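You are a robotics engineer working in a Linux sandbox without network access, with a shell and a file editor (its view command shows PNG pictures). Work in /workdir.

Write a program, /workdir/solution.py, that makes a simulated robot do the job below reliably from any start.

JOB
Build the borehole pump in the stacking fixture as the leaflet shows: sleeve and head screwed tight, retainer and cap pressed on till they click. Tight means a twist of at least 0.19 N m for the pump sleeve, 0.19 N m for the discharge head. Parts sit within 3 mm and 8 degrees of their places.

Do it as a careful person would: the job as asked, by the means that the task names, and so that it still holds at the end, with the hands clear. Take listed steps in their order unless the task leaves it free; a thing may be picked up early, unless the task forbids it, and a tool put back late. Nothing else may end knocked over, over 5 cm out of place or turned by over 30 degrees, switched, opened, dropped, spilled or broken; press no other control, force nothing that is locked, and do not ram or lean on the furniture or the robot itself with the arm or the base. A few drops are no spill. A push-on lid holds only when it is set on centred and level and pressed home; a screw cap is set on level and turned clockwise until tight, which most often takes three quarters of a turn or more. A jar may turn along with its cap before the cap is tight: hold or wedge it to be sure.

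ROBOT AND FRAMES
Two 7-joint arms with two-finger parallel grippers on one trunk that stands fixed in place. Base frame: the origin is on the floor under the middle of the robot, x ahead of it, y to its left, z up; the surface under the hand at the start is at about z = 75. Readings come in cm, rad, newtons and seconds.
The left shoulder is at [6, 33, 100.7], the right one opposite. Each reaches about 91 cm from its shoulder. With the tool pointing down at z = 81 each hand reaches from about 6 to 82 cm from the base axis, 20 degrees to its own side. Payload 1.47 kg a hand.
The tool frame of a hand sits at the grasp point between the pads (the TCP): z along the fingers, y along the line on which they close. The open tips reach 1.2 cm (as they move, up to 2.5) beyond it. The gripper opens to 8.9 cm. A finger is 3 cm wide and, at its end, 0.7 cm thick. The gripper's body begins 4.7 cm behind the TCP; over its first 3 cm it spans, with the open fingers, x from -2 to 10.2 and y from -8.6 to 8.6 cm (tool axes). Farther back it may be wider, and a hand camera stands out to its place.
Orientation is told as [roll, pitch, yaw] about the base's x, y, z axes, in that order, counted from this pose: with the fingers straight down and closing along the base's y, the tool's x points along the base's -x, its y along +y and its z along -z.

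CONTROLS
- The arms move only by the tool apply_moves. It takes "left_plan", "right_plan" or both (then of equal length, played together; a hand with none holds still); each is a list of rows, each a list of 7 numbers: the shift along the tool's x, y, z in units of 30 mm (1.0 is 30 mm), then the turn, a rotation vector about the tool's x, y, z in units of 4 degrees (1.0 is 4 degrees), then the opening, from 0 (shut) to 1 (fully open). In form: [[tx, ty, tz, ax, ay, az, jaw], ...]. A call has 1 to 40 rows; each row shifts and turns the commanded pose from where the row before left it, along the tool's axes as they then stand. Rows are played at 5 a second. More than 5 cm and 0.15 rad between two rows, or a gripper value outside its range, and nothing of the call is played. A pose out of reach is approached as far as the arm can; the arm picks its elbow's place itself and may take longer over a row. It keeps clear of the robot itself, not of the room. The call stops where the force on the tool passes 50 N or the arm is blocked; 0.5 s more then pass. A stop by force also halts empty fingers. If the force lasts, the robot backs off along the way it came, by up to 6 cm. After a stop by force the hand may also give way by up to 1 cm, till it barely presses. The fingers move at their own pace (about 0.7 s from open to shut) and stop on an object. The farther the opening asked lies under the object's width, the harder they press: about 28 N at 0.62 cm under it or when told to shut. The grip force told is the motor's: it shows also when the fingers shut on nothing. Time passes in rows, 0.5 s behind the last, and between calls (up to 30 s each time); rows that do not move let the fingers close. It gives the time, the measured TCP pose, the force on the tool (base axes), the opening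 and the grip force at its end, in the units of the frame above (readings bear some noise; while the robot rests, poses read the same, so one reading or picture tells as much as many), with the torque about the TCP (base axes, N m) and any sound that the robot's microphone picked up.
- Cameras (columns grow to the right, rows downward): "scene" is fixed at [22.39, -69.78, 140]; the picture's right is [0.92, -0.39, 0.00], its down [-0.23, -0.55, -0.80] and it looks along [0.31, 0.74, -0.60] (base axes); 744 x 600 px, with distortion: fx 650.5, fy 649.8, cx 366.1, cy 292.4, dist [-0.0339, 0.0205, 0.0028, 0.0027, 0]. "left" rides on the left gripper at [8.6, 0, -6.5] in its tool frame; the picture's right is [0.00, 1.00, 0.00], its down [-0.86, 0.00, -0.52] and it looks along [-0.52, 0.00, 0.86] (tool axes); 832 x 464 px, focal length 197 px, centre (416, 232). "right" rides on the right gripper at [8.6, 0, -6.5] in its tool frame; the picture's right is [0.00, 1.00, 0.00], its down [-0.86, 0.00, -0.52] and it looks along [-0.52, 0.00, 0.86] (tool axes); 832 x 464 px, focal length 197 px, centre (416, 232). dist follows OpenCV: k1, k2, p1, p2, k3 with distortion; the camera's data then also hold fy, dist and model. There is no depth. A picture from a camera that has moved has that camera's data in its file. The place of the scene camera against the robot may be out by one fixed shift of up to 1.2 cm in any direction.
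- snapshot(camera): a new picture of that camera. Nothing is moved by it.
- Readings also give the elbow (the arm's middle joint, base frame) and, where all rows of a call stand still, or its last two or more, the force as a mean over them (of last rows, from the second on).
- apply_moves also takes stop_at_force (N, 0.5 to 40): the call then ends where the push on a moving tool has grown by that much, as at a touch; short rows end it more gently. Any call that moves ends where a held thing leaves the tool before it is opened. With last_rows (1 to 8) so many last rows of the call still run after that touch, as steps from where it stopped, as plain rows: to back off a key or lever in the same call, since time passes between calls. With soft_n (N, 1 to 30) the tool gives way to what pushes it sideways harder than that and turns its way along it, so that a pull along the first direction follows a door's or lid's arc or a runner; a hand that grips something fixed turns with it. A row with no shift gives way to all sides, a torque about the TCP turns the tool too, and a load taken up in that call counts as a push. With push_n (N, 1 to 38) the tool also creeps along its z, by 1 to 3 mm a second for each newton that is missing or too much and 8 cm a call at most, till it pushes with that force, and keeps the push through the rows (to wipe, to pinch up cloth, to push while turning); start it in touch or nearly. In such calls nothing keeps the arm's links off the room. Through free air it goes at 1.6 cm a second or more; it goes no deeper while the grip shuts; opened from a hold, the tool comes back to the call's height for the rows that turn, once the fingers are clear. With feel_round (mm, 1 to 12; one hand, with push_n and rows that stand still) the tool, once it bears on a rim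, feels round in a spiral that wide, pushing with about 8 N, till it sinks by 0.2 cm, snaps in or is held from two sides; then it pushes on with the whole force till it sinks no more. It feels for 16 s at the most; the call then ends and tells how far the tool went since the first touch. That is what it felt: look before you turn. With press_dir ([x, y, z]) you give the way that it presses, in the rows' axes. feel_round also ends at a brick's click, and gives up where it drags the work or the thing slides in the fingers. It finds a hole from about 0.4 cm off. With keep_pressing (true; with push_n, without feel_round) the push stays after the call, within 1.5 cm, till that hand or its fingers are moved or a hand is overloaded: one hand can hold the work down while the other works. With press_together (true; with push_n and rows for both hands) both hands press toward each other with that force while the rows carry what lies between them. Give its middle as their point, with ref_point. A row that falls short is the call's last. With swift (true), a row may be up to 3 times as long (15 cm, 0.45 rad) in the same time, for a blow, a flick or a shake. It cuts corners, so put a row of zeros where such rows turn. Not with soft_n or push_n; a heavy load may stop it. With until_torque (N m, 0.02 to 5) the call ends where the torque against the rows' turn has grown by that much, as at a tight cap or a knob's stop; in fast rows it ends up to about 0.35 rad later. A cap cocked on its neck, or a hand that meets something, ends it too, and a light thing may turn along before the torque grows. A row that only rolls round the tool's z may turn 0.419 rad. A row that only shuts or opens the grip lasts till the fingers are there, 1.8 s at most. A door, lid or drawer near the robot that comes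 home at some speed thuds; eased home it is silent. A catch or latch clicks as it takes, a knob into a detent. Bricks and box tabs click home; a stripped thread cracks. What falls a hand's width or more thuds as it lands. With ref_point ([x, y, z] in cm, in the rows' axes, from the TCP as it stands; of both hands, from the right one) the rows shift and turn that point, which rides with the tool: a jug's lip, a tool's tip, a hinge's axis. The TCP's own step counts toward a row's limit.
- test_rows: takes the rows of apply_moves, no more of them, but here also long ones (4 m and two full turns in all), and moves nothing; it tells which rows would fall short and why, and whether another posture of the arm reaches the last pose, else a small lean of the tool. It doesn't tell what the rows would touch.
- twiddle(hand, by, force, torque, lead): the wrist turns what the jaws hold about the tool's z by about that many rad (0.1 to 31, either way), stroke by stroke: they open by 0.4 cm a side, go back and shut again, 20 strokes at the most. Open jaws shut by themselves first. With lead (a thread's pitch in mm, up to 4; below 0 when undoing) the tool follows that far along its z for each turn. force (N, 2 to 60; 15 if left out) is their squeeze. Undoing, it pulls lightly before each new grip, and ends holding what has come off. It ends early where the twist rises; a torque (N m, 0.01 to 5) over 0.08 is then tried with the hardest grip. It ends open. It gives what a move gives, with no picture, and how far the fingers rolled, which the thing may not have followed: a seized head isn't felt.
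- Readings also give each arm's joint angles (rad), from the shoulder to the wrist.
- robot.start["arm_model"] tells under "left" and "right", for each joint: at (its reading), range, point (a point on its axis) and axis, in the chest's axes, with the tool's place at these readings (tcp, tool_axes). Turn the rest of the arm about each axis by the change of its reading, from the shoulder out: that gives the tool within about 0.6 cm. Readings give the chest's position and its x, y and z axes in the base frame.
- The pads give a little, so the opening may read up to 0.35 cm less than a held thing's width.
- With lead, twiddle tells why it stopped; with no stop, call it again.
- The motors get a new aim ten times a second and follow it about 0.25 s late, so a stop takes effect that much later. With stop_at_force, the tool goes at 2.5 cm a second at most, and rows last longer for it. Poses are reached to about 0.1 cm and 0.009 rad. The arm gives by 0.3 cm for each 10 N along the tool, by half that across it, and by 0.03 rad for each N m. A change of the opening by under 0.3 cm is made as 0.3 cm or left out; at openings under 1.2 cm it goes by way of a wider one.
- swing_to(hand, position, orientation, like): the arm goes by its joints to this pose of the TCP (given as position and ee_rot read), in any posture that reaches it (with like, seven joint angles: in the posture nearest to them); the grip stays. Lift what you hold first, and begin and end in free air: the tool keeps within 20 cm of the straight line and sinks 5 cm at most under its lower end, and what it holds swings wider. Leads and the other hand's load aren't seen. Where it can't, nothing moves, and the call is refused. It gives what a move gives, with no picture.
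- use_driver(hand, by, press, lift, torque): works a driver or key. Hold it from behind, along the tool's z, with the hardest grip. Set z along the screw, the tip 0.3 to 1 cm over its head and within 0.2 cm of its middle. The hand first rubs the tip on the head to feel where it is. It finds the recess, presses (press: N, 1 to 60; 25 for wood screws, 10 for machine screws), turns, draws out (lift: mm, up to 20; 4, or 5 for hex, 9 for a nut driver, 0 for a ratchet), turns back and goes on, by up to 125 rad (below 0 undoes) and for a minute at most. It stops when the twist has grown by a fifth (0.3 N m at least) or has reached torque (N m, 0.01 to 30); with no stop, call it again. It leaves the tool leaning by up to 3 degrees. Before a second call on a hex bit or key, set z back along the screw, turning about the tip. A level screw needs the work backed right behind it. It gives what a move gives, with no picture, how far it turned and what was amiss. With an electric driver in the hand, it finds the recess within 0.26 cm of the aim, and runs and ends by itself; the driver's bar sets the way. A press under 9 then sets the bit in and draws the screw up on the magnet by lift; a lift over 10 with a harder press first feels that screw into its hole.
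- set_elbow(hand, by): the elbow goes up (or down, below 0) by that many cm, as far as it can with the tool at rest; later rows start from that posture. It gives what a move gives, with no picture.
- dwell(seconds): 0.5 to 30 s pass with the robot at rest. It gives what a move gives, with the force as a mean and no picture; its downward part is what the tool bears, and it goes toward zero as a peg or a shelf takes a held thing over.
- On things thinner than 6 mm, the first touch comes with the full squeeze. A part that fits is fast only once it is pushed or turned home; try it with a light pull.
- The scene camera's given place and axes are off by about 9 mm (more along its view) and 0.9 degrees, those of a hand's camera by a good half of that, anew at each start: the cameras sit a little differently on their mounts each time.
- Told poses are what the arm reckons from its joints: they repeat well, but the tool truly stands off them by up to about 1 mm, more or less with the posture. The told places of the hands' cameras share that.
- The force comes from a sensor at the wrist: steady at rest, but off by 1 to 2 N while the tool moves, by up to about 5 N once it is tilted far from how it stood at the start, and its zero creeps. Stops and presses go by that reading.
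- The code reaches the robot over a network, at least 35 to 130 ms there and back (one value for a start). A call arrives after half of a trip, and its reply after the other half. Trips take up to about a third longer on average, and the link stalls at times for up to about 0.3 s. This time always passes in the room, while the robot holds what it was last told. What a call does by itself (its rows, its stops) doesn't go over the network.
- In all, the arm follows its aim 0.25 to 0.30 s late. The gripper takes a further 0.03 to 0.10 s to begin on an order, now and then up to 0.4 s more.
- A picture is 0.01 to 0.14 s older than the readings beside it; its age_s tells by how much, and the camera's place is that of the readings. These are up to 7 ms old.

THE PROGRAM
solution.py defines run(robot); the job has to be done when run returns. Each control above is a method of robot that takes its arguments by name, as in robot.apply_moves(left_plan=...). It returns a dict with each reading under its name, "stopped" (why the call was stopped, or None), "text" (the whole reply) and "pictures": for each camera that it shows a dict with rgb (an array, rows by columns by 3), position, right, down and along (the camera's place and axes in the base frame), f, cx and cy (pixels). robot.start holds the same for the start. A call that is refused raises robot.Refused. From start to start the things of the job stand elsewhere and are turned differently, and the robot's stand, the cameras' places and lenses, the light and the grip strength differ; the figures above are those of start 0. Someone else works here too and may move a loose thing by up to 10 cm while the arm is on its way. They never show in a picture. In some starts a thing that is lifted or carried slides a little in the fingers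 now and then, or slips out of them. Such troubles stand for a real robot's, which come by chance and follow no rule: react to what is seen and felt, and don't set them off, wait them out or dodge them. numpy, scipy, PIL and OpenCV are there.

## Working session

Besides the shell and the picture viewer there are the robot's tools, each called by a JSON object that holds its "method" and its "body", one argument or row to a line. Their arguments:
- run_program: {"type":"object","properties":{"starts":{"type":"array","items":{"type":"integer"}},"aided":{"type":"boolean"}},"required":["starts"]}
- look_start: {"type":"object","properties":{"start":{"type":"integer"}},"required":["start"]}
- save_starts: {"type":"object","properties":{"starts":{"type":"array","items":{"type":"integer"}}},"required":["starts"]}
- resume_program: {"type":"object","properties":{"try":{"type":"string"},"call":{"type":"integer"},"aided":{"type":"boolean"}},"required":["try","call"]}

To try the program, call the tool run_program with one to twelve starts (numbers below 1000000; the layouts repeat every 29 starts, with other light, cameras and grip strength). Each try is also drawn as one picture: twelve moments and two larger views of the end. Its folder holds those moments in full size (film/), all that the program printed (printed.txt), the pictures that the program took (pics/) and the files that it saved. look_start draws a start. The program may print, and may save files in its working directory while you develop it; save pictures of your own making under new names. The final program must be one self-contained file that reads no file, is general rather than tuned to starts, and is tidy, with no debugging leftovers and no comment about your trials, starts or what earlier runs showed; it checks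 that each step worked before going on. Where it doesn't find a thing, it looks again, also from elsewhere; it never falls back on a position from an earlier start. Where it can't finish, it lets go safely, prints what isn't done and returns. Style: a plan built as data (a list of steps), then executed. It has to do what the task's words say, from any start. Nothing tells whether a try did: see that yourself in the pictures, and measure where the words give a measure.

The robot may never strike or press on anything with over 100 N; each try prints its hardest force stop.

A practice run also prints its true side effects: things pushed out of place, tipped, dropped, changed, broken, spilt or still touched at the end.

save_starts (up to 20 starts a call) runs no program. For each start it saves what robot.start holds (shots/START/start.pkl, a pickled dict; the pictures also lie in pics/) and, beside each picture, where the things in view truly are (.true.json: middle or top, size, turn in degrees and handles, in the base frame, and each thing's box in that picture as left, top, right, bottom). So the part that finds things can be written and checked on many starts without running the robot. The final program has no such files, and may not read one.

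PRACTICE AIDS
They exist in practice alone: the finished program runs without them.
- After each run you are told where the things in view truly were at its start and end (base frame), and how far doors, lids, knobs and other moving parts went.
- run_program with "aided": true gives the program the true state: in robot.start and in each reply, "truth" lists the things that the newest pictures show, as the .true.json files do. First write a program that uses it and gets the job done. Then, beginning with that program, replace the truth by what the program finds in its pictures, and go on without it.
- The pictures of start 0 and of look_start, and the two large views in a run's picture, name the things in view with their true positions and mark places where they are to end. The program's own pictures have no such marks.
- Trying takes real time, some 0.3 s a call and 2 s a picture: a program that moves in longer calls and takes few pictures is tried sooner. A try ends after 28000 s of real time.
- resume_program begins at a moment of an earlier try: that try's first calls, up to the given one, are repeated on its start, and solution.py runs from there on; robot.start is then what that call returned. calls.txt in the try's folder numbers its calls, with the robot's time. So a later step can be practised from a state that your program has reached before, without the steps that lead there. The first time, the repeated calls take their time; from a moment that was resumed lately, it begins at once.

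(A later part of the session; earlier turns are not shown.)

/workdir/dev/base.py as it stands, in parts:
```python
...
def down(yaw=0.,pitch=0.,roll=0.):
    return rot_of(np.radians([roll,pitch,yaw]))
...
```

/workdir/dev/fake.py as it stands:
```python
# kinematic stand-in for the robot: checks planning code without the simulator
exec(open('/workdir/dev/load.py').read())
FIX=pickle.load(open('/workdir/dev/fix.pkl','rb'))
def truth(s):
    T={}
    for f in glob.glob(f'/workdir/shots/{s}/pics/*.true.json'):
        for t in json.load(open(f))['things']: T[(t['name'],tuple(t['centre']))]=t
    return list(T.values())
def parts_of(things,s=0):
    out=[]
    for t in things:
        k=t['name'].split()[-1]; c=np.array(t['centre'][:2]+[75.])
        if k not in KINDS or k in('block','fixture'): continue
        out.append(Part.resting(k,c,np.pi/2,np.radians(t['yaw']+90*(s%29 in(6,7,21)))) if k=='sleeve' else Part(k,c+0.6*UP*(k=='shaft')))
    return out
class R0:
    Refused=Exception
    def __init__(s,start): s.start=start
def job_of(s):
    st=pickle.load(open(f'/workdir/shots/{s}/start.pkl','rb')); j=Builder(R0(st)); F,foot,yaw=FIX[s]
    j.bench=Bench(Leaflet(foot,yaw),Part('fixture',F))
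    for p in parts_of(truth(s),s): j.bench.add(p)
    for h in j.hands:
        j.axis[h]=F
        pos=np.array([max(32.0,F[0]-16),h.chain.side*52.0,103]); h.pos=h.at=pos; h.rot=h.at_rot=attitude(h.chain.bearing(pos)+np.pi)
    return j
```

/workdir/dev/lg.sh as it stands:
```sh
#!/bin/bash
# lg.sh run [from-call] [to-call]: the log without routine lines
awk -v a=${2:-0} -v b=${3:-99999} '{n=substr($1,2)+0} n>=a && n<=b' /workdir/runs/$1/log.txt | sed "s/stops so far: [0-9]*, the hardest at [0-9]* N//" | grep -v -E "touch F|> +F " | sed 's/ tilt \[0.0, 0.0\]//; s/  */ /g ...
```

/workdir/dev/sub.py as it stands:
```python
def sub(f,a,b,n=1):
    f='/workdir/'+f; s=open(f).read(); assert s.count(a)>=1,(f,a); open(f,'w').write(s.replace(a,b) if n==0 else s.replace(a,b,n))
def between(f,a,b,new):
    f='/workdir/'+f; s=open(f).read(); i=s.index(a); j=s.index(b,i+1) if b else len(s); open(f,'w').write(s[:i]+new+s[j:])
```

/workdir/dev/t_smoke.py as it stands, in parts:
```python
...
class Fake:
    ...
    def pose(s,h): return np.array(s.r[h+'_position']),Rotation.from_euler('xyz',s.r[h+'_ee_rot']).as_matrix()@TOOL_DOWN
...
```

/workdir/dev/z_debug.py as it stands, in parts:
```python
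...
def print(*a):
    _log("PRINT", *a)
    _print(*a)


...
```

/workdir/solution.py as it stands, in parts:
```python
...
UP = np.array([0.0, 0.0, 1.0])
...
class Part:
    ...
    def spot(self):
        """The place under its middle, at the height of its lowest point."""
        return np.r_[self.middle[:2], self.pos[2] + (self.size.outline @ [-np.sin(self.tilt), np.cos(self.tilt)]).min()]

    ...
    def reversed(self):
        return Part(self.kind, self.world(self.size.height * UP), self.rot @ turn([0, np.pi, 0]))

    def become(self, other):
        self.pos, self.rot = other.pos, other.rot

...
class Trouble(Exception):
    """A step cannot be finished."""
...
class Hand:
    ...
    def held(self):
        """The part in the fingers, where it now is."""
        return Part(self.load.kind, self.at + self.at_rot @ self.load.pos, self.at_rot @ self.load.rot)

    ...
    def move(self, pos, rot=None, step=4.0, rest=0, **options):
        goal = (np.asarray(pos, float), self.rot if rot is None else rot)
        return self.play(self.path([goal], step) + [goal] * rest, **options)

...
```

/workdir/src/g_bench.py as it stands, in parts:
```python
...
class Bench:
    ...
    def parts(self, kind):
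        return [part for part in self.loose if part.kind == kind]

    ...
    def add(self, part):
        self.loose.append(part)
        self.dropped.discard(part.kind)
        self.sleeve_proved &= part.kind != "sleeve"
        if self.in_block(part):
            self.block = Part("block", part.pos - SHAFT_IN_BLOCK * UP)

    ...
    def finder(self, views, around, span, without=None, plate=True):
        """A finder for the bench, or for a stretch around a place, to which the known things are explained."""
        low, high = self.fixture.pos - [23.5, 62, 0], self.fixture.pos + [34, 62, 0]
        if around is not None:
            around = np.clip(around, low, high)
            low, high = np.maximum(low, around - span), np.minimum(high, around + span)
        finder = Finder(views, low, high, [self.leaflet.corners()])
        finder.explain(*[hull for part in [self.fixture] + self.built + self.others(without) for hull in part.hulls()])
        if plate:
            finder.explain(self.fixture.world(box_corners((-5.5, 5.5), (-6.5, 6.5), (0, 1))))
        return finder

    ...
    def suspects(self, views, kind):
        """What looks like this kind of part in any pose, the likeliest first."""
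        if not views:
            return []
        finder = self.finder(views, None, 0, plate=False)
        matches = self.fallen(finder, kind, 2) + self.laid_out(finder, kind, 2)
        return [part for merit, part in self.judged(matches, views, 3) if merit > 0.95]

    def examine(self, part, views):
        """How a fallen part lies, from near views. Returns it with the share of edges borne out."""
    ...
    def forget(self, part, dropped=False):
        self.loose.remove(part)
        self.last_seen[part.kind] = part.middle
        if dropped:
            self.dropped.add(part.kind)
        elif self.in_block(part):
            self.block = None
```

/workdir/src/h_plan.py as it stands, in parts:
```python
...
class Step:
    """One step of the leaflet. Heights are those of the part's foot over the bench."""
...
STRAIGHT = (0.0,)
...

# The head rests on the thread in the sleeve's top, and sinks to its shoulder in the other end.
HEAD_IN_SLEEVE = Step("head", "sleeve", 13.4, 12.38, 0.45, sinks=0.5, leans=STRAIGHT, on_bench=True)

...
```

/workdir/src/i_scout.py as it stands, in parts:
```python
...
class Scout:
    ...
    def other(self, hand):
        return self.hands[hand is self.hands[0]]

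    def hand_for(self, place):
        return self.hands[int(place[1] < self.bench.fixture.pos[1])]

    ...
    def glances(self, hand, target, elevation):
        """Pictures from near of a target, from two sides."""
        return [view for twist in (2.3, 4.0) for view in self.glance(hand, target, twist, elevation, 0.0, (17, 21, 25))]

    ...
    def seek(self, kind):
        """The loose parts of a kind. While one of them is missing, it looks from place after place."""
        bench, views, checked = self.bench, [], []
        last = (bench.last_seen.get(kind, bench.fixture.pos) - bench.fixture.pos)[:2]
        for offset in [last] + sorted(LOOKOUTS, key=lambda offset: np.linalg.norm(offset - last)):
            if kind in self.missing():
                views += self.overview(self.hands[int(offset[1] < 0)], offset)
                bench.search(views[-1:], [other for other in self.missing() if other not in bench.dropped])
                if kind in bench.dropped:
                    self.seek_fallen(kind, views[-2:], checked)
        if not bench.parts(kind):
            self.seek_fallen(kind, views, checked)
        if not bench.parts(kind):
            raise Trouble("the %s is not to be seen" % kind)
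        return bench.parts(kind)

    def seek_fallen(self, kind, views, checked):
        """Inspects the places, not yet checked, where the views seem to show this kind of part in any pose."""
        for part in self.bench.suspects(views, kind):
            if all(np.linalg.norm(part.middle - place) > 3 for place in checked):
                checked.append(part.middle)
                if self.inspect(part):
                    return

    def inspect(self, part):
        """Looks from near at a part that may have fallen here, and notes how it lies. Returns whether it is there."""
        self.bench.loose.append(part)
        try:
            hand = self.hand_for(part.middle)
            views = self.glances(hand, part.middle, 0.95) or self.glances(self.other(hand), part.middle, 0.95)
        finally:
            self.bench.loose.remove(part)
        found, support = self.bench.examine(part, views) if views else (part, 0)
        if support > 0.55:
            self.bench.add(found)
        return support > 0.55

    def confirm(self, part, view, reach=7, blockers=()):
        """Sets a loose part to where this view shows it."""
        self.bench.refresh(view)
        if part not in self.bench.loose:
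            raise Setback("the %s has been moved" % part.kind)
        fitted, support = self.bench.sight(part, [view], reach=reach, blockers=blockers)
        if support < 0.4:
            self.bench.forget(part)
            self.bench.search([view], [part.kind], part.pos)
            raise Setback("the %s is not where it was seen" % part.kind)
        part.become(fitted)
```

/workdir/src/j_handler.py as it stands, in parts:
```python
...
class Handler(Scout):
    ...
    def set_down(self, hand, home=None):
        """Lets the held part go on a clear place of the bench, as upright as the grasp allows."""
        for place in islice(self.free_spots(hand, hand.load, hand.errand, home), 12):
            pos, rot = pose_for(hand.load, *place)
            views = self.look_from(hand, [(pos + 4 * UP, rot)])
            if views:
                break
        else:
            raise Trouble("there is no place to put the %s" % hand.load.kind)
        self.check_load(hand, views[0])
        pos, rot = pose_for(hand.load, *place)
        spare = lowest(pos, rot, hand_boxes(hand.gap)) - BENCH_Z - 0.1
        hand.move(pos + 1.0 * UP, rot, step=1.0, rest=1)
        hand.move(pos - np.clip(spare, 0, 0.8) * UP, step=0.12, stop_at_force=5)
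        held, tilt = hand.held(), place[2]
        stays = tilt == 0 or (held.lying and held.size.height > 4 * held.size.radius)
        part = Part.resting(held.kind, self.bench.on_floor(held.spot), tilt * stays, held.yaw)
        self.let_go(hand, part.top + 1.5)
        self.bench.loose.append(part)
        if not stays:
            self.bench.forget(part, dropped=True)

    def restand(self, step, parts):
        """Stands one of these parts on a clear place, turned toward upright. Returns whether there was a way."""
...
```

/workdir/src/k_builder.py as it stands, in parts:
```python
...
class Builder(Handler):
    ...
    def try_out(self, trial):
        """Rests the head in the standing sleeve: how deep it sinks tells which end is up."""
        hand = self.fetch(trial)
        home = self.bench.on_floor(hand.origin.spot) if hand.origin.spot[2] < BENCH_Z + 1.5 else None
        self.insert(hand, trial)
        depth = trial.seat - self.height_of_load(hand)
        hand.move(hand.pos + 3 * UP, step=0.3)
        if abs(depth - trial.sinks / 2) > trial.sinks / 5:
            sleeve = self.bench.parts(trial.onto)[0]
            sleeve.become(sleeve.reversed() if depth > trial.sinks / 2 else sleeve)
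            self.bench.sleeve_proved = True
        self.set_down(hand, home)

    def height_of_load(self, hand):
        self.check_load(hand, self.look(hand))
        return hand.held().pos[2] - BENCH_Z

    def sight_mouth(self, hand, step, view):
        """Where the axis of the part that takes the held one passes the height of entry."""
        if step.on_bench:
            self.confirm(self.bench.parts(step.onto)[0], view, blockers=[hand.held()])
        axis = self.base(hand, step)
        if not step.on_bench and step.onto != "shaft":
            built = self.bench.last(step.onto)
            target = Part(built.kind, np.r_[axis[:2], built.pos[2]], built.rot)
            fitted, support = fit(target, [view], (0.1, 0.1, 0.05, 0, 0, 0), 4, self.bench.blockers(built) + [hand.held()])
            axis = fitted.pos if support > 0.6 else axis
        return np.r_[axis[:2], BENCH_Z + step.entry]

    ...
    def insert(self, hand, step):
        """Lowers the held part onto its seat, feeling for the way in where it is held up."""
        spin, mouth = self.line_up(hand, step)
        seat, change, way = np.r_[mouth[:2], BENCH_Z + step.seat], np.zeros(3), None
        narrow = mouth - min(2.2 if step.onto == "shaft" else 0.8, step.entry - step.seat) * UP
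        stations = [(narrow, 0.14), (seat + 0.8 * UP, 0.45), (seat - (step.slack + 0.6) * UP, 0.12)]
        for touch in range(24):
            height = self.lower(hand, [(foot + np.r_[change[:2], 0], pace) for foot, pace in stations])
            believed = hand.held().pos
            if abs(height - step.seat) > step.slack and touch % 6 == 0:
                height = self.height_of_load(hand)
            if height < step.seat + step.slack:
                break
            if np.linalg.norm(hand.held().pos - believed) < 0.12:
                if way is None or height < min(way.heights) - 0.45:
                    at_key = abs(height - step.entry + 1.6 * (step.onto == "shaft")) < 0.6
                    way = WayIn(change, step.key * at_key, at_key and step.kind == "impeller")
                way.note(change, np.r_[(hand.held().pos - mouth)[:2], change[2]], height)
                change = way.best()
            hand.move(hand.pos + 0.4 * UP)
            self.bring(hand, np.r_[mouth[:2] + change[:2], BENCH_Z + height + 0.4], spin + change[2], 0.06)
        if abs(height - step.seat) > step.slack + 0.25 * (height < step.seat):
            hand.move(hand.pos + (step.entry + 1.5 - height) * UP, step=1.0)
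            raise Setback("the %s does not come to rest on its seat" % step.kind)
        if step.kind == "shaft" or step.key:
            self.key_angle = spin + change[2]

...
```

```bash
cd /workdir && W=170 dev/lg.sh 017_start11 253 295; grep -h -E "calib" runs/017_start11/log.txt; for s in 6 10 7 4 1; do echo == $s; grep -h -E "calib|  height|bench touch|TRIAL" runs/017_start$s/log.txt | cut -c1-150 | tail -22; done
```

```text
[253 500s] search ['head'] -> [('head', [57.7, 13.8])]
[253 500s] choose left head [57.7, 13.8, 75.0] tilt 0 yaw 0 spin 135 lean 0.00
[255 503s] fit head r7 sup 0.81 at [57.77, 14.01, 75.0] d [0.07, 0.18, 0.0]
[258 506s] fit head r4 sup 0.52 at [57.79, 13.98, 75.0] d [0.03, -0.03, 0.0]
[259 508s] closed gap 3.96 joints [0.1, 0.5, 0.3, 1.9, -0.2, 0.8, -0.3]
[262 514s] fit head r3 sup 0.75 at [41.31, -14.76, 89.81] d [-0.06, 0.14, -0.09] tilt [0.5, -1.2]
[262 514s] fit head r14 sup 0.74 at [41.28, -14.73, 89.68] d [-0.09, 0.17, -0.22] tilt [0.1, -0.6]
[262 514s] fit sleeve r7 sup 0.71 at [42.91, -17.79, 75.0] d [-0.2, 0.26, 0.0]
[262 514s] mouth-axis [0.0, 0.0, 13.4] joints [0.5, 0.5, 0.5, 1.5, -0.3, 1.2, 0.0]
[266 522s] lowered to 12.23 off axis [0.14, -0.09] F [0.3, -0.7, -1.6] gap 3.96
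[267 522s] fit head r3 sup 0.70 at [43.01, -17.89, 87.2] d [-0.03, -0.01, -0.03] tilt [-0.1, -0.2]
[267 522s] fit head r14 sup 0.70 at [43.01, -17.88, 87.2] d [-0.03, -0.01, -0.03] tilt [-0.1, -0.2]
[267 522s] height 12.20
[270 530s] fit head r3 sup 0.70 at [57.84, 13.97, 78.97] d [-0.04, 0.04, -0.04] tilt [-0.5, -0.1]
[270 530s] fit head r14 sup 0.68 at [57.84, 13.97, 78.97] d [-0.05, 0.04, -0.04] tilt [-0.5, -0.1]
[272 535s] bench touch at -0.16 True
[274 538s] SET DOWN head [58.0, 13.9, 75.0] tilt 0 yaw 0
[274 538s] TRIAL proved False tilt [0.0]
[274 538s] choose left head [58.0, 13.9, 75.0] tilt 0 yaw 0 spin 315 lean 0.00
[276 540s] fit head r7 sup 0.81 at [58.11, 13.81, 75.0] d [0.08, -0.09, 0.0]
[279 543s] fit head r4 sup 0.56 at [58.14, 13.82, 75.0] d [0.03, 0.0, 0.0]
[280 545s] closed gap 4.00 joints [0.1, 0.5, 0.3, 1.9, -0.2, 0.8, -0.3]
[283 551s] fit head r3 sup 0.72 at [41.16, -14.68, 89.86] d [-0.06, 0.1, -0.06] tilt [0.6, -1.0]
[283 551s] fit head r14 sup 0.71 at [41.15, -14.67, 89.85] d [-0.07, 0.11, -0.07] tilt [0.7, -1.1]
[283 551s] fit sleeve r7 sup 0.75 at [42.91, -17.94, 75.0] d [0.01, -0.15, 0.0]
[283 551s] mouth-axis [0.0, 0.0, 13.4] joints [0.5, 0.5, 0.5, 1.5, -0.2, 1.2, 0.0]
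[286 558s] lowered to 12.25 off axis [0.14, -0.13] F [0.5, -0.4, -1.8] gap 4.00
[287 558s] fit head r3 sup 0.69 at [43.0, -18.09, 87.19] d [-0.06, -0.02, -0.06] tilt [-0.1, 0.3]
[287 558s] fit head r14 sup 0.69 at [43.0, -18.09, 87.18] d [-0.06, -0.01, -0.06] tilt [-0.1, 0.3]
[287 558s] height 12.19
[290 566s] fit head r3 sup 0.68 at [58.34, 13.85, 79.02] d [0.02, 0.07, -0.04] tilt [-0.3, 0.0]
[290 566s] fit head r14 sup 0.68 at [58.34, 13.85, 79.01] d [0.02, 0.08, -0.04] tilt [-0.3, 0.0]
[292 571s] bench touch at -0.17 True
[294 574s] SET DOWN head [58.3, 13.8, 75.0] tilt 0 yaw 0
[294 574s] TRIAL proved False tilt [0.0]
[294 574s] choose left head [58.3, 13.8, 75.0] tilt 0 yaw 0 spin 315 lean 0.00
[7 20s] calib n3 [0.061, 0.283, 0.618, -0.002, -0.004, 0.014] fixture [48.03, -0.04, 75.0] yaw 0.003 sup 0.83
[12 31s] calib n3 [0.241, -0.392, -0.987, 0.0, 0.008, 0.001] fixture [47.99, -0.09, 75.0] yaw -0.000 sup 0.82
[18 50s] calib n5 [0.106, -0.429, -1.104, 0.002, 0.005, 0.005] fixture [47.94, 0.02, 75.0] yaw 0.005 sup 0.81
[18 50s] calib n2 [0.04, 0.467, 0.747, -0.003, -0.003, 0.003] fixture [47.75, -0.13, 75.0] yaw -0.006 sup 0.88
== 6
[12 30s] calib n3 [0.13, 0.589, -0.998, -0.001, 0.001, 0.003] fixture [52.81, 0.17, 75.0] yaw 0.007 sup 0.78
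[18 50s] calib n5 [0.281, 0.321, -1.011, 0.003, 0.005, -0.001] fixture [52.98, 0.12, 75.0] yaw 0.001 sup 0.84
[18 50s] calib n2 [0.116, 0.113, -0.778, -0.004, -0.003, -0.001] fixture [53.05, 0.14, 75.0] yaw 0.001 sup 0.90
[29 74s]   bench touch at 1.75 True
[47 114s]   height 1.91
[70 141s]   height 1.52
[92 168s]   height 2.02
[119 198s]   height 2.03
[335 610s]   bench touch at 0.03 True
[352 635s]   height 11.92
[353 635s]   height 11.93
[358 646s]   bench touch at 0.07 True
[360 648s] TRIAL proved True tilt [3.1]
[371 669s]   bench touch at 0.06 True
[385 700s]   bench touch at 0.04 True
[422 842s]   height 19.38
[450 874s]   height 19.22
[475 904s]   height 19.35
[500 933s]   height 19.22
[529 969s]   bench touch at 0.78 True
[564 1103s]   height 21.61
[585 1134s]   height 23.09
== 10
[8 23s] calib n3 [0.057, -0.1, -0.479, 0.0, -0.008, 0.013] fixture [43.15, 15.19, 75.0] yaw 0.005 sup 0.87
[14 36s] calib n3 [0.405, 0.267, -0.178, -0.0, 0.003, 0.017] fixture [42.9, 15.24, 75.0] yaw 0.006 sup 0.89
[20 55s] calib n5 [0.243, 0.344, -0.269, -0.003, -0.004, 0.014] fixture [42.9, 15.13, 75.0] yaw 0.005 sup 0.79
[20 55s] calib n2 [0.219, 0.156, -0.467, -0.001, -0.004, 0.0] fixture [42.86, 15.01, 75.0] yaw -0.010 sup 0.87
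[35 78s]   height 2.04
[61 110s]   height 1.96
[180 344s]   height 17.82
[281 535s]   bench touch at 0.06 True
[298 560s]   height 11.99
[303 571s]   bench touch at 0.12 True
[305 574s] TRIAL proved True tilt [3.1]
[316 596s]   bench touch at 0.21 True
[330 627s]   bench touch at 0.20 True
[407 921s]   height 23.15
[431 960s]   height 23.51
== 7
[7 21s] calib n3 [-0.068, 0.403, 0.135, 0.008, 0.012, 0.005] fixture [42.88, -0.06, 75.0] yaw 0.002 sup 0.93
[13 33s] calib n3 [0.383, 0.175, 0.184, 0.002, -0.0, -0.011] fixture [42.95, -0.15, 75.0] yaw 0.002 sup 0.86
[19 52s] calib n5 [0.293, 0.363, 0.03, -0.002, -0.001, -0.008] fixture [42.94, -0.03, 75.0] yaw 0.000 sup 0.83
[19 52s] calib n2 [-0.268, 0.434, 0.231, 0.007, 0.008, 0.003] fixture [42.83, -0.02, 75.0] yaw -0.000 sup 0.91
[30 77s]   bench touch at -0.12 True
[48 104s]   height 2.01
[257 489s]   height 12.45
[262 500s]   bench touch at 0.05 True
[264 503s] TRIAL proved True tilt [0.0]
[347 812s]   bench touch at -0.07 True
== 4
[228 362s]   bench touch at 1.00 True
[245 394s]   height 9.47
[272 422s]   height 9.49
[403 670s]   height 14.17
[430 704s]   height 14.15
[458 739s]   height 14.10
[518 845s]   height 12.48
[523 857s]   bench touch at 0.08 True
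[525 860s] TRIAL proved True tilt [0.0]
[539 883s]   height 12.17
[565 911s]   height 8.97
[588 948s]   bench touch at -0.36 True
[603 973s]   bench touch at 0.23 True
[628 1011s]   bench touch at 0.10 True
[645 1033s]   height 11.96
[650 1044s]   bench touch at 0.12 True
[652 1046s] TRIAL proved True tilt [3.1]
[663 1067s]   bench touch at 0.10 True
[677 1098s]   bench touch at 0.01 True
[747 1389s]   height 23.13
[768 1432s]   bench touch at 0.07 False
[787 1465s]   height 23.43
== 1
[187 312s]   height 6.04
[192 324s]   bench touch at -0.56 True
[209 353s]   height 6.99
[249 407s]   height 17.73
[400 674s]   bench touch at 1.38 True
[414 700s]   bench touch at 0.05 True
[431 732s]   height 11.50
[436 742s]   bench touch at -0.35 True
[453 764s]   height 11.49
[458 775s]   bench touch at -0.30 True
[475 798s]   height 11.52
[480 808s]   bench touch at -0.32 True
[496 830s]   height 11.51
[501 840s]   bench touch at -0.40 True
[518 864s]   height 11.49
[523 874s]   bench touch at -0.36 True
[540 896s]   height 11.49
[545 906s]   bench touch at -0.35 True
[561 928s]   height 11.53
[566 938s]   bench touch at -0.37 True
[582 960s]   height 11.49
[587 970s]   bench touch at -0.34 True
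```

```bash
cd /workdir && python3 - <<'E'
exec(open('/workdir/dev/fake.py').read())
P=np.array([p.middle-FIX[s][0] for s in range(29) for p in parts_of(truth(s),s)])
print(np.sort(P[:,0])[:10],np.sort(P[:,0])[-10:],np.sort(P[:,1])[[0,1,2,-3,-2,-1]])
E
W=190 dev/lg.sh 017_start2 95 135 | head -60; W=190 dev/lg.sh 017_start12 | grep -E "PRINT|suspects|examine|forget|calib|recover|on seat" | head -40
```

```text
[-23.7 -22.3 -22.3 -22.1 -21.9 -21.8 -21.7 -21.6 -21.  -21. ] [18.  18.  18.5 19.8 21.  21.1 22.1 22.2 22.7 23.7] [-48.1 -46.6 -46.4  45.4  45.8  46.4]
[97 227s] examine n2 housing [17.7, -17.7, 75.0] tilt 180 yaw 0 sup 0.19
[101 237s] examine n2 housing [43.5, 1.1, 76.0] tilt 90 yaw -147 sup 0.20
[105 249s] suspects ['housing [50.1, 13.0, 75.0] tilt 90 yaw -120', 'housing [49.8, 12.4, 75.0] tilt 90 yaw 58', 'housing [50.0, 12.5, 75.0] tilt 0 yaw 0', 'housing [49.6, 12.9, 75.0] tilt 9
[109 258s] examine n2 housing [15.7, 57.5, 75.0] tilt 90 yaw -54 sup 0.30
[112 267s] suspects ['housing [50.8, 12.2, 75.0] tilt 90 yaw -150', 'housing [51.0, 12.3, 75.0] tilt 90 yaw 34', 'housing [49.9, 12.4, 75.0] tilt 0 yaw 0', 'housing [50.8, 12.7, 75.0] tilt 9
[115 276s] suspects ['housing [50.8, 12.2, 75.0] tilt 90 yaw -151', 'housing [50.5, 12.7, 75.0] tilt 90 yaw -169', 'housing [51.1, 12.3, 75.0] tilt 90 yaw 34', 'housing [50.3, 13.0, 75.0] ti
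[120 288s] examine n2 housing [43.7, 1.4, 76.0] tilt 180 yaw 0 sup 0.22
[123 302s] <apply_moves> | stopped in row 15 (left hand): the force on the tool passed its limit at 50 N (the readings are from after the stop) F [-0.2, -0.3, -0.1] T [0.05, 0.0, 0.0]
[123 302s] PRINT Trying again: the left hand was stopped on its way: stopped in row 15 (left hand): the force on the tool passed its limit at 50 N (the readings are from after the stop); the
[125 304s] suspects ['housing [50.3, 13.3, 75.0] tilt 90 yaw 58', 'housing [50.6, 13.5, 75.0] tilt 90 yaw -128', 'housing [50.5, 13.0, 75.0] tilt 0 yaw 0', 'housing [50.5, 13.1, 75.0] tilt 1
[129 313s] examine n2 housing [50.3, 13.4, 75.0] tilt 90 yaw 62 sup 0.51
[133 323s] examine n2 housing [15.7, 62.4, 75.0] tilt 90 yaw -55 sup 0.34
[8 23s] calib n3 [-0.218, -0.057, -0.124, 0.009, -0.001, -0.002] fixture [57.86, -0.02, 75.0] yaw 0.003 sup 0.82
[13 34s] calib n3 [0.521, -0.503, -0.312, 0.004, -0.018, 0.001] fixture [57.66, -0.16, 75.0] yaw 0.004 sup 0.85
[19 52s] calib n5 [0.627, -0.407, -0.408, 0.002, -0.013, 0.0] fixture [57.76, -0.06, 75.0] yaw -0.001 sup 0.84
[19 52s] calib n2 [-0.392, 0.132, 0.091, 0.005, -0.002, -0.001] fixture [57.74, 0.13, 75.0] yaw -0.001 sup 0.88
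[41 98s] forget housing [64.0, 29.0, 75.0] tilt 0 yaw 0 dropped False
[43 100s] PRINT Trying again: the housing is not where it was seen
[52 119s] forget housing [64.0, 29.1, 75.0] tilt 0 yaw 0 dropped False
[54 122s] PRINT Trying again: the housing is not where it was seen
[63 141s] forget housing [64.0, 29.1, 75.0] tilt 0 yaw 0 dropped False
[65 143s] PRINT Trying again: the housing is not where it was seen
[74 162s] forget housing [64.0, 29.1, 75.0] tilt 0 yaw 0 dropped False
[76 165s] PRINT Trying again: the housing is not where it was seen
[85 183s] forget housing [64.0, 29.1, 75.0] tilt 0 yaw 0 dropped False
[87 186s] PRINT Trying again: the housing is not where it was seen
[96 205s] forget housing [64.0, 29.1, 75.0] tilt 0 yaw 0 dropped False
[98 207s] PRINT Trying again: the housing is not where it was seen
[107 225s] forget housing [64.0, 29.1, 75.0] tilt 0 yaw 0 dropped False
[109 228s] PRINT Trying again: the housing is not where it was seen
[118 246s] forget housing [64.0, 29.1, 75.0] tilt 0 yaw 0 dropped False
[120 248s] PRINT Trying again: the housing is not where it was seen
[120 248s] PRINT Stopped: the housing could not be fitted. Not fitted: housing, shaft, impeller, diffuser, impeller, diffuser, impeller, diffuser, impeller, diffuser, bearing, sleeve, head, 
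```

```bash
cd /workdir && python3 - <<'E'
exec(open('dev/sub.py').read())
sub('src/g_bench.py','self.fixture.pos - [23.5, 62, 0], self.fixture.pos + [34, 62, 0]','self.fixture.pos - [24.5, 60, 0], self.fixture.pos + [34, 60, 0]')
between('src/i_scout.py','        if not bench.parts(kind):\n            self.seek_fallen','    def confirm(','''        if not bench.parts(kind):
            self.seek_fallen(kind, views, checked)
        if not bench.parts(kind):
            part, support = max(checked, key=lambda one: one[1], default=(None, 0))
            if support < 0.42:
                raise Trouble("the %s is not to be seen" % kind)
            bench.add(part)
        return bench.parts(kind)

    def seek_fallen(self, kind, views, checked):
        """Inspects the likeliest places, not yet checked, where the views seem to show this kind of part in any pose."""
        fresh = (part for part in self.bench.suspects(views, kind)
                 if all(np.linalg.norm(part.middle - other.middle) > 3 for other, _ in checked))
        for part, support in map(self.inspect, islice(fresh, 2)):
            checked.append((part, support))
            if support > 0.55:
                return self.bench.add(part)

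    def inspect(self, part):
        """Looks from near at a part that may have fallen here. Returns it as it lies, with the share of edges borne out."""
        self.bench.loose.append(part)
        try:
            hand = self.hand_for(part.middle)
            views = self.glances(hand, part.middle, 0.95) or self.glances(self.other(hand), part.middle, 0.95)
        finally:
            self.bench.loose.remove(part)
        return self.bench.examine(part, views) if views else (part, 0)

''')
sub('src/h_plan.py','''# The head rests on the thread in the sleeve's top, and sinks to its shoulder in the other end.
HEAD_IN_SLEEVE = Step("head", "sleeve", 13.4, 12.38, 0.45, sinks=0.5, leans=STRAIGHT, on_bench=True)''',
'''# On the thread in the sleeve's top the head rests a little over this seat; in the other end it sinks under it.
HEAD_IN_SLEEVE = Step("head", "sleeve", 13.4, 12.12, 0.65, leans=STRAIGHT, on_bench=True)''')
between('src/k_builder.py','        depth = trial.seat - self.height_of_load(hand)','    def height_of_load','''        height = self.height_of_load(hand)
        hand.move(hand.pos + 3 * UP, step=0.3)
        over = height - self.set_down(hand, home) - trial.seat
        if 0.1 < abs(over) < 0.45 and self.bench.parts(trial.onto):
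            sleeve = self.bench.parts(trial.onto)[0]
            sleeve.become(sleeve if over > 0 else sleeve.reversed())
            self.bench.sleeve_proved = True

''')
sub('src/j_handler.py','''        """Lets the held part go on a clear place of the bench, as upright as the grasp allows."""''',
'''        """Lets the held part go on a clear place of the bench, as upright as the grasp allows.

        Returns the height at which it seemed to be when it touched down.
        """''')
sub('src/j_handler.py','''        if not stays:
            self.bench.forget(part, dropped=True)
''','''        if not stays:
            self.bench.forget(part, dropped=True)
        return held.spot[2] - part.spot[2]
''')
sub('src/k_builder.py','''            if height < step.seat + step.slack:
                break
''','''            guided = step.onto == "shaft" and height < step.seat + 1.3 and touch > 7
            if guided or height < step.seat + step.slack:
                break
''')
sub('src/k_builder.py','''        if abs(height - step.seat) > step.slack + 0.25 * (height < step.seat):
''','''        if not guided and abs(height - step.seat) > step.slack + 0.25 * (height < step.seat):
            hand.move(np.r_[(hand.pos + mouth - hand.held().pos)[:2], hand.pos[2]])
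''')
sub('src/k_builder.py','''        if not step.on_bench and step.onto != "shaft":
            built''','''        if not step.on_bench:
            built''')
sub('src/k_builder.py','''axis = fitted.pos if support > 0.6 else axis''','''axis = fitted.pos if support > 0.6 and step.onto != "shaft" else axis''')
E
./build.sh && python3 -c "import ast;ast.parse(open('/workdir/solution.py').read())"; sed -n 1,60p dev/drops.py
```

```text
2092 solution.py
exec(open('/workdir/dev/load.py').read())
def drops(run='016'):
    out=[]
    for d in sorted(glob.glob('/workdir/runs/%s_start*'%run)):
        r=Run(d.split('/')[-1])
        for l in r.log:
            m=re.match(r'\[(\d+) .*DROP (\w+) .* tilt (\S+) went \S+ (\[.*?\])',l)
            if m: out.append(dict(run=r,n=int(m[1]),kind=m[2],tilt=float(m[3]),centre=np.array(eval(m[4])),close=[]))
            m=re.match(r'\[(\d+) .*CLOSE',l)
            if m: out[-1]['close'].append(int(m[1]))
    return out
```

{"method": "run_program", "body": {
  "starts": [2,11,12,1,4,3,5,8],
  "aided": true
}}

```text
start 2: the program ran to its end; ended at 1029 s after 458 calls; force stops 0; side effects: none; picture: runs/018_start2/film.png
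truly, at the start (base frame, cm): intake housing middle [59.1, 33.3, 77.8], turned -41.0 degrees; pump shaft middle [52.9, 20.9, 82.5], turned -72.0 degrees; stage impeller middle [24.5, 23.3, 76.2], turned 99.0 degrees; stage diffuser middle [38.2, -7.5, 76.2], turned -111.0 degrees; stage impeller middle [19.3, 36.0, 76.2], turned -51.0 degrees; stage diffuser middle [29.4, -6.9, 76.2], turned 99.0 degrees; stage impeller middle [37.9, 33.6, 76.2], turned 37.0 degrees; stage diffuser middle [33.7, -17.5, 76.2], turned -128.0 degrees; stage impeller middle [45.5, 36.9, 76.2], turned 165.0 degrees; stage diffuser middle [20.7, -2.0, 76.2], turned 92.0 degrees; top bearing middle [25.1, 12.5, 75.8], turned 75.0 degrees; valve poppet middle [59.3, -33.6, 76.8], turned -79.0 degrees; pump sleeve middle [38.5, 17.5, 77.7], turned 6.0 degrees; discharge head middle [28.6, 3.6, 77.5], turned -124.0 degrees; valve retainer middle [44.2, -18.3, 75.9], turned 53.0 degrees; outlet cap middle [46.3, -10.0, 75.6], turned -123.0 degrees
truly, at the end (base frame, cm): intake housing middle [43.0, 5.0, 78.8], turned -89.0 degrees; pump shaft middle [43.0, 5.0, 85.9], turned -91.0 degrees; stage diffuser middle [43.0, 5.1, 90.0], turned 98.0 degrees; top bearing middle [43.0, 5.0, 92.0], turned 58.0 degrees; pump sleeve middle [43.0, 5.0, 87.3], turned -16.0 degrees; discharge head middle [43.0, 5.0, 95.0], turned -100.0 degrees; valve retainer middle [43.0, 5.0, 97.8], turned 84.0 degrees; outlet cap middle [43.0, 5.0, 98.4], turned -123.0 degrees
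Trying again: the diffuser needs a second look
Trying again: the sleeve slipped out of the fingers
Trying again: the head slipped out of the fingers
The pump is built.

start 11: the program ran to its end; ended at 941 s after 405 calls; force stops 0; side effects: none; picture: runs/018_start11/film.png
truly, at the start (base frame, cm): intake housing middle [47.3, -10.2, 77.8], turned -179.0 degrees; pump shaft middle [51.5, 14.2, 82.5], turned -100.0 degrees; stage impeller middle [28.1, 19.5, 76.2], turned 7.0 degrees; stage diffuser middle [43.4, -29.7, 76.2], turned -14.0 degrees; stage impeller middle [70.5, 29.9, 76.2], turned 3.0 degrees; stage diffuser middle [29.1, -6.8, 76.2], turned -87.0 degrees; stage impeller middle [46.7, 33.3, 76.2], turned 59.0 degrees; stage diffuser middle [53.3, -18.5, 76.2], turned 34.0 degrees; stage impeller middle [40.2, 25.5, 76.2], turned 7.0 degrees; stage diffuser middle [42.0, -39.1, 76.2], turned 171.0 degrees; top bearing middle [47.4, 24.3, 75.8], turned -161.0 degrees; valve poppet middle [58.7, -26.3, 76.8], turned -100.0 degrees; pump sleeve middle [33.9, -17.3, 77.7], turned 27.0 degrees; discharge head middle [57.1, 5.8, 77.5], turned 83.0 degrees; valve retainer middle [52.4, -39.2, 75.9], turned 57.0 degrees; outlet cap middle [30.7, -30.5, 75.6], turned -40.0 degrees
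truly, at the end (base frame, cm): intake housing middle [48.0, 0.0, 78.8], turned -148.0 degrees; valve poppet middle [48.0, 0.0, 96.5], turned -53.0 degrees; pump sleeve middle [48.0, 0.0, 87.3], turned -98.0 degrees; discharge head middle [48.0, 0.0, 95.0], turned 89.0 degrees; valve retainer middle [48.0, 0.0, 97.8], turned 118.0 degrees; outlet cap middle [48.0, 0.0, 98.4], turned -12.0 degrees
Trying again: the diffuser needs a second look
Trying again: the bearing has been moved
The pump is built.

start 12: the program ran to its end; ended at 1037 s after 516 calls; force stops 0; side effects: none; picture: runs/018_start12/film.png
truly, at the start (base frame, cm): intake housing middle [64.1, 28.8, 77.8], turned 59.0 degrees; pump shaft middle [68.1, 12.1, 82.5], turned -91.0 degrees; stage impeller middle [53.4, 27.0, 76.2], turned 61.0 degrees; stage diffuser middle [50.0, -47.7, 76.2], turned -84.0 degrees; stage impeller middle [49.9, 2.8, 76.2], turned -131.0 degrees; stage diffuser middle [40.9, -5.6, 76.2], turned 150.0 degrees; stage impeller middle [40.4, 17.6, 76.2], turned 66.0 degrees; stage diffuser middle [49.5, -26.7, 76.2], turned 93.0 degrees; stage impeller middle [52.3, 39.7, 76.2], turned 159.0 degrees; stage diffuser middle [62.1, -11.8, 76.2], turned -26.0 degrees; top bearing middle [52.1, 12.9, 75.8], turned 90.0 degrees; valve poppet middle [52.1, -35.9, 76.8], turned 108.0 degrees; pump sleeve middle [49.0, -15.9, 77.7], turned 171.0 degrees; discharge head middle [75.8, -36.1, 77.5], turned -29.0 degrees; valve retainer middle [64.1, -39.9, 75.9], turned 128.0 degrees; outlet cap middle [60.2, -26.3, 75.6], turned -78.0 degrees
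truly, at the end (base frame, cm): intake housing middle [58.0, 0.0, 78.8], turned 30.0 degrees; pump shaft middle [58.0, 0.0, 85.9], turned -128.0 degrees; stage impeller middle [58.0, 0.0, 90.0], turned 52.0 degrees; stage diffuser middle [58.0, 0.0, 85.2], turned -39.0 degrees; stage diffuser middle [58.0, 0.0, 82.8], turned 165.0 degrees; stage diffuser middle [58.0, 0.0, 87.6], turned 92.0 degrees; stage diffuser middle [58.0, 0.0, 90.0], turned -42.0 degrees; top bearing middle [58.0, 0.0, 92.0], turned 90.0 degrees; valve poppet middle [58.0, 0.1, 96.5], turned 135.0 degrees; pump sleeve middle [58.0, 0.0, 87.3], turned 24.0 degrees; discharge head middle [58.0, 0.0, 95.0], turned 10.0 degrees; outlet cap middle [58.0, 0.0, 98.4], turned -47.0 degrees
Trying again: the cap does not come to rest on its seat
The pump is built.

start 1: the program ran to its end; ended at 889 s after 393 calls; force stops 0; side effects: none; picture: runs/018_start1/film.png
truly, at the start (base frame, cm): intake housing middle [42.6, 30.3, 77.8], turned 177.0 degrees; pump shaft middle [55.9, 34.3, 82.5], turned -83.0 degrees; stage impeller middle [34.1, 30.2, 76.2], turned -68.0 degrees; stage diffuser middle [39.8, 21.4, 76.2], turned -22.0 degrees; stage impeller middle [34.6, 52.3, 76.2], turned -45.0 degrees; stage diffuser middle [52.9, 3.7, 76.2], turned 91.0 degrees; stage impeller middle [36.3, 14.1, 76.2], turned 22.0 degrees; stage diffuser middle [62.0, 0.0, 76.2], turned 60.0 degrees; stage impeller middle [56.3, 59.6, 76.2], turned -35.0 degrees; stage diffuser middle [54.6, -9.6, 76.2], turned 172.0 degrees; top bearing middle [40.6, 40.7, 75.8], turned 166.0 degrees; valve poppet middle [44.6, -10.4, 76.8], turned 50.0 degrees; pump sleeve middle [60.9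, 22.8, 77.7], turned -43.0 degrees; discharge head middle [66.5, -17.1, 77.5], turned -48.0 degrees; valve retainer middle [35.2, -9.0, 75.9], turned 124.0 degrees; outlet cap middle [38.2, -25.0, 75.6], turned -163.0 degrees
truly, at the end (base frame, cm): intake housing middle [53.0, 15.0, 78.8], turned 150.0 degrees; valve poppet middle [53.0, 15.0, 96.5], turned 33.0 degrees; pump sleeve middle [53.0, 15.0, 87.3], turned 104.0 degrees; discharge head middle [53.0, 15.0, 95.0], turned -10.0 degrees; valve retainer middle [53.0, 15.0, 97.8], turned 170.0 degrees; outlet cap middle [53.0, 15.0, 98.4], turned -117.0 degrees; shaft block middle [55.8, 34.3, 76.2], turned -83.0 degrees
Trying again: the diffuser needs a second look
The pump is built.

start 4: the program ran to its end; ended at 1001 s after 440 calls; force stops 0; side effects: none; picture: runs/018_start4/film.png
truly, at the start (base frame, cm): intake housing middle [62.2, -4.7, 77.8], turned 1.0 degrees; pump shaft middle [62.8, 31.9, 82.5], turned -83.0 degrees; stage impeller middle [54.6, 42.3, 76.2], turned 90.0 degrees; stage diffuser middle [46.2, -23.3, 76.2], turned -58.0 degrees; stage impeller middle [73.8, 35.1, 76.2], turned -7.0 degrees; stage diffuser middle [68.0, -18.0, 76.2], turned -67.0 degrees; stage impeller middle [41.6, 32.7, 76.2], turned 95.0 degrees; stage diffuser middle [71.3, 14.0, 76.2], turned 95.0 degrees; stage impeller middle [43.4, 49.9, 76.2], turned -56.0 degrees; stage diffuser middle [43.0, 1.0, 76.2], turned 95.0 degrees; top bearing middle [46.8, 13.8, 75.8], turned -125.0 degrees; valve poppet middle [58.7, -34.6, 76.8], turned -130.0 degrees; pump sleeve middle [60.0, 20.6, 77.7], turned 7.0 degrees; discharge head middle [49.0, -9.3, 77.5], turned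 76.0 degrees; valve retainer middle [55.8, -18.3, 75.9], turned 57.0 degrees; outlet cap middle [87.1, -18.5, 75.6], turned 128.0 degrees
truly, at the end (base frame, cm): intake housing middle [63.0, 10.0, 78.8], turned -90.0 degrees; stage diffuser middle [63.0, 10.0, 87.6], turned -74.0 degrees; stage diffuser middle [63.0, 10.0, 85.2], turned -21.0 degrees; stage diffuser middle [63.0, 9.9, 90.0], turned 81.0 degrees; stage diffuser middle [63.0, 10.1, 82.8], turned 155.0 degrees; top bearing middle [63.0, 10.0, 92.0], turned -110.0 degrees; valve poppet middle [58.7, -34.6, 76.8], turned -130.0 degrees; pump sleeve middle [49.7, 22.9, 81.7], turned 36.0 degrees; discharge head middle [65.9, -9.9, 77.5], turned 70.0 degrees; valve retainer middle [55.8, -18.3, 75.9], turned 57.0 degrees; outlet cap middle [87.1, -18.5, 75.6], turned 128.0 degrees; shaft block middle [62.8, 31.9, 76.2], turned -83.0 degrees
Trying again: the diffuser slipped out of the fingers
Trying again: the sleeve is not where it was seen
Trying again: the sleeve slipped out of the fingers
Stopped: the sleeve cannot be taken hold of. Not fitted: sleeve, head, poppet, retainer, cap.

start 3: the program ran to its end; ended at 964 s after 420 calls; force stops 0; side effects: none; picture: runs/018_start3/film.png
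truly, at the start (base frame, cm): intake housing middle [21.3, 14.6, 77.8], turned 107.0 degrees; pump shaft middle [43.7, 19.8, 82.5], turned -122.0 degrees; stage impeller middle [37.4, 40.8, 76.2], turned -70.0 degrees; stage diffuser middle [47.7, -21.8, 76.2], turned 172.0 degrees; stage impeller middle [34.3, 26.0, 76.2], turned -104.0 degrees; stage diffuser middle [28.7, -3.8, 76.2], turned 175.0 degrees; stage impeller middle [51.9, 2.5, 76.2], turned -112.0 degrees; stage diffuser middle [39.1, -12.3, 76.2], turned -81.0 degrees; stage impeller middle [33.2, 7.7, 76.2], turned 175.0 degrees; stage diffuser middle [35.2, -23.5, 76.2], turned 148.0 degrees; top bearing middle [32.6, 16.9, 75.8], turned -49.0 degrees; valve poppet middle [32.3, -37.2, 76.8], turned 0.0 degrees; pump sleeve middle [43.9, -39.2, 77.7], turned 58.0 degrees; discharge head middle [58.6, -33.3, 77.5], turned -7.0 degrees; valve retainer middle [25.6, -11.4, 75.9], turned 179.0 degrees; outlet cap middle [26.8, -43.9, 75.6], turned 117.0 degrees
truly, at the end (base frame, cm): intake housing middle [43.0, 0.0, 78.8], turned 92.0 degrees; valve poppet middle [43.0, 0.0, 96.5], turned 167.0 degrees; pump sleeve middle [43.0, 0.0, 87.3], turned 41.0 degrees; discharge head middle [43.0, 0.0, 95.0], turned 44.0 degrees; valve retainer middle [43.0, 0.0, 97.8], turned -167.0 degrees; outlet cap middle [43.0, 0.0, 98.4], turned 139.0 degrees; shaft block middle [43.7, 19.8, 76.2], turned -122.0 degrees
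Trying again: the diffuser needs a second look
Trying again: the diffuser needs a second look
Trying again: the sleeve has been moved
The pump is built.

start 5: the program ran to its end; ended at 1073 s after 473 calls; force stops 0; side effects: none; picture: runs/018_start5/film.png
truly, at the start (base frame, cm): intake housing middle [42.5, 27.5, 77.8], turned -157.0 degrees; pump shaft middle [70.5, 25.2, 82.5], turned -73.0 degrees; stage impeller middle [71.6, 41.3, 76.2], turned 58.0 degrees; stage diffuser middle [71.0, -15.5, 76.2], turned -75.0 degrees; stage impeller middle [56.2, 42.8, 76.2], turned 143.0 degrees; stage diffuser middle [52.9, -28.4, 76.2], turned 168.0 degrees; stage impeller middle [54.4, 27.7, 76.2], turned -57.0 degrees; stage diffuser middle [57.4, -13.4, 76.2], turned 54.0 degrees; stage impeller middle [58.0, 36.0, 76.2], turned -177.0 degrees; stage diffuser middle [51.1, -0.6, 76.2], turned 137.0 degrees; top bearing middle [62.0, 21.1, 75.8], turned 66.0 degrees; valve poppet middle [44.1, -10.0, 76.8], turned 124.0 degrees; pump sleeve middle [48.0, 11.9, 77.7], turned 51.0 degrees; discharge head middle [66.9, -40.2, 77.5], turned 112.0 degrees; valve retainer middle [81.1, -30.2, 75.9], turned -152.0 degrees; outlet cap middle [69.1, -25.6, 75.6], turned 164.0 degrees
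truly, at the end (base frame, cm): intake housing middle [63.0, 5.0, 78.8], turned -149.0 degrees; valve poppet middle [63.0, 5.0, 96.5], turned 93.0 degrees; pump sleeve middle [63.0, 5.0, 87.3], turned -179.0 degrees; discharge head middle [63.0, 5.0, 95.0], turned 148.0 degrees; valve retainer middle [63.0, 5.0, 97.8], turned -119.0 degrees; outlet cap middle [63.0, 5.0, 98.4], turned -174.0 degrees; shaft block middle [70.5, 25.4, 76.2], turned -73.0 degrees
Trying again: the diffuser needs a second look
The pump is built.

start 8: the program ran to its end; ended at 853 s after 367 calls; force stops 0; side effects: none; picture: runs/018_start8/film.png
truly, at the start (base frame, cm): intake housing middle [41.0, 48.2, 77.8], turned 103.0 degrees; pump shaft middle [55.2, 32.6, 82.5], turned -59.0 degrees; stage impeller middle [54.2, 45.6, 76.2], turned -75.0 degrees; stage diffuser middle [54.2, 24.1, 76.2], turned -98.0 degrees; stage impeller middle [65.0, 35.6, 76.2], turned 67.0 degrees; stage diffuser middle [57.9, -28.0, 76.2], turned -93.0 degrees; stage impeller middle [34.0, 28.8, 76.2], turned 66.0 degrees; stage diffuser middle [33.2, -10.7, 76.2], turned 133.0 degrees; stage impeller middle [42.9, 35.5, 76.2], turned 59.0 degrees; stage diffuser middle [54.4, -2.2, 76.2], turned 42.0 degrees; top bearing middle [34.6, 40.5, 75.8], turned 87.0 degrees; valve poppet middle [42.9, -34.8, 76.8], turned -95.0 degrees; pump sleeve middle [46.7, -15.2, 77.7], turned 164.0 degrees; discharge head middle [36.9, 10.8, 77.5], turned -166.0 degrees; valve retainer middle [61.4, -11.2, 75.9], turned 29.0 degrees; outlet cap middle [62.4, 19.5, 75.6], turned 32.0 degrees
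truly, at the end (base frame, cm): intake housing middle [53.0, 10.0, 78.8], turned 31.0 degrees; valve poppet middle [53.0, 10.1, 96.5], turned -51.0 degrees; pump sleeve middle [53.0, 10.0, 87.3], turned 42.0 degrees; discharge head middle [53.0, 10.0, 95.0], turned -173.0 degrees; valve retainer middle [53.0, 10.0, 97.8], turned 59.0 degrees; outlet cap middle [53.0, 10.0, 98.4], turned -42.0 degrees; shaft block middle [55.1, 32.6, 76.2], turned -59.0 degrees
Trying again: the diffuser needs a second look
Trying again: the diffuser needs a second look
Trying again: the diffuser needs a second look
The pump is built.
```

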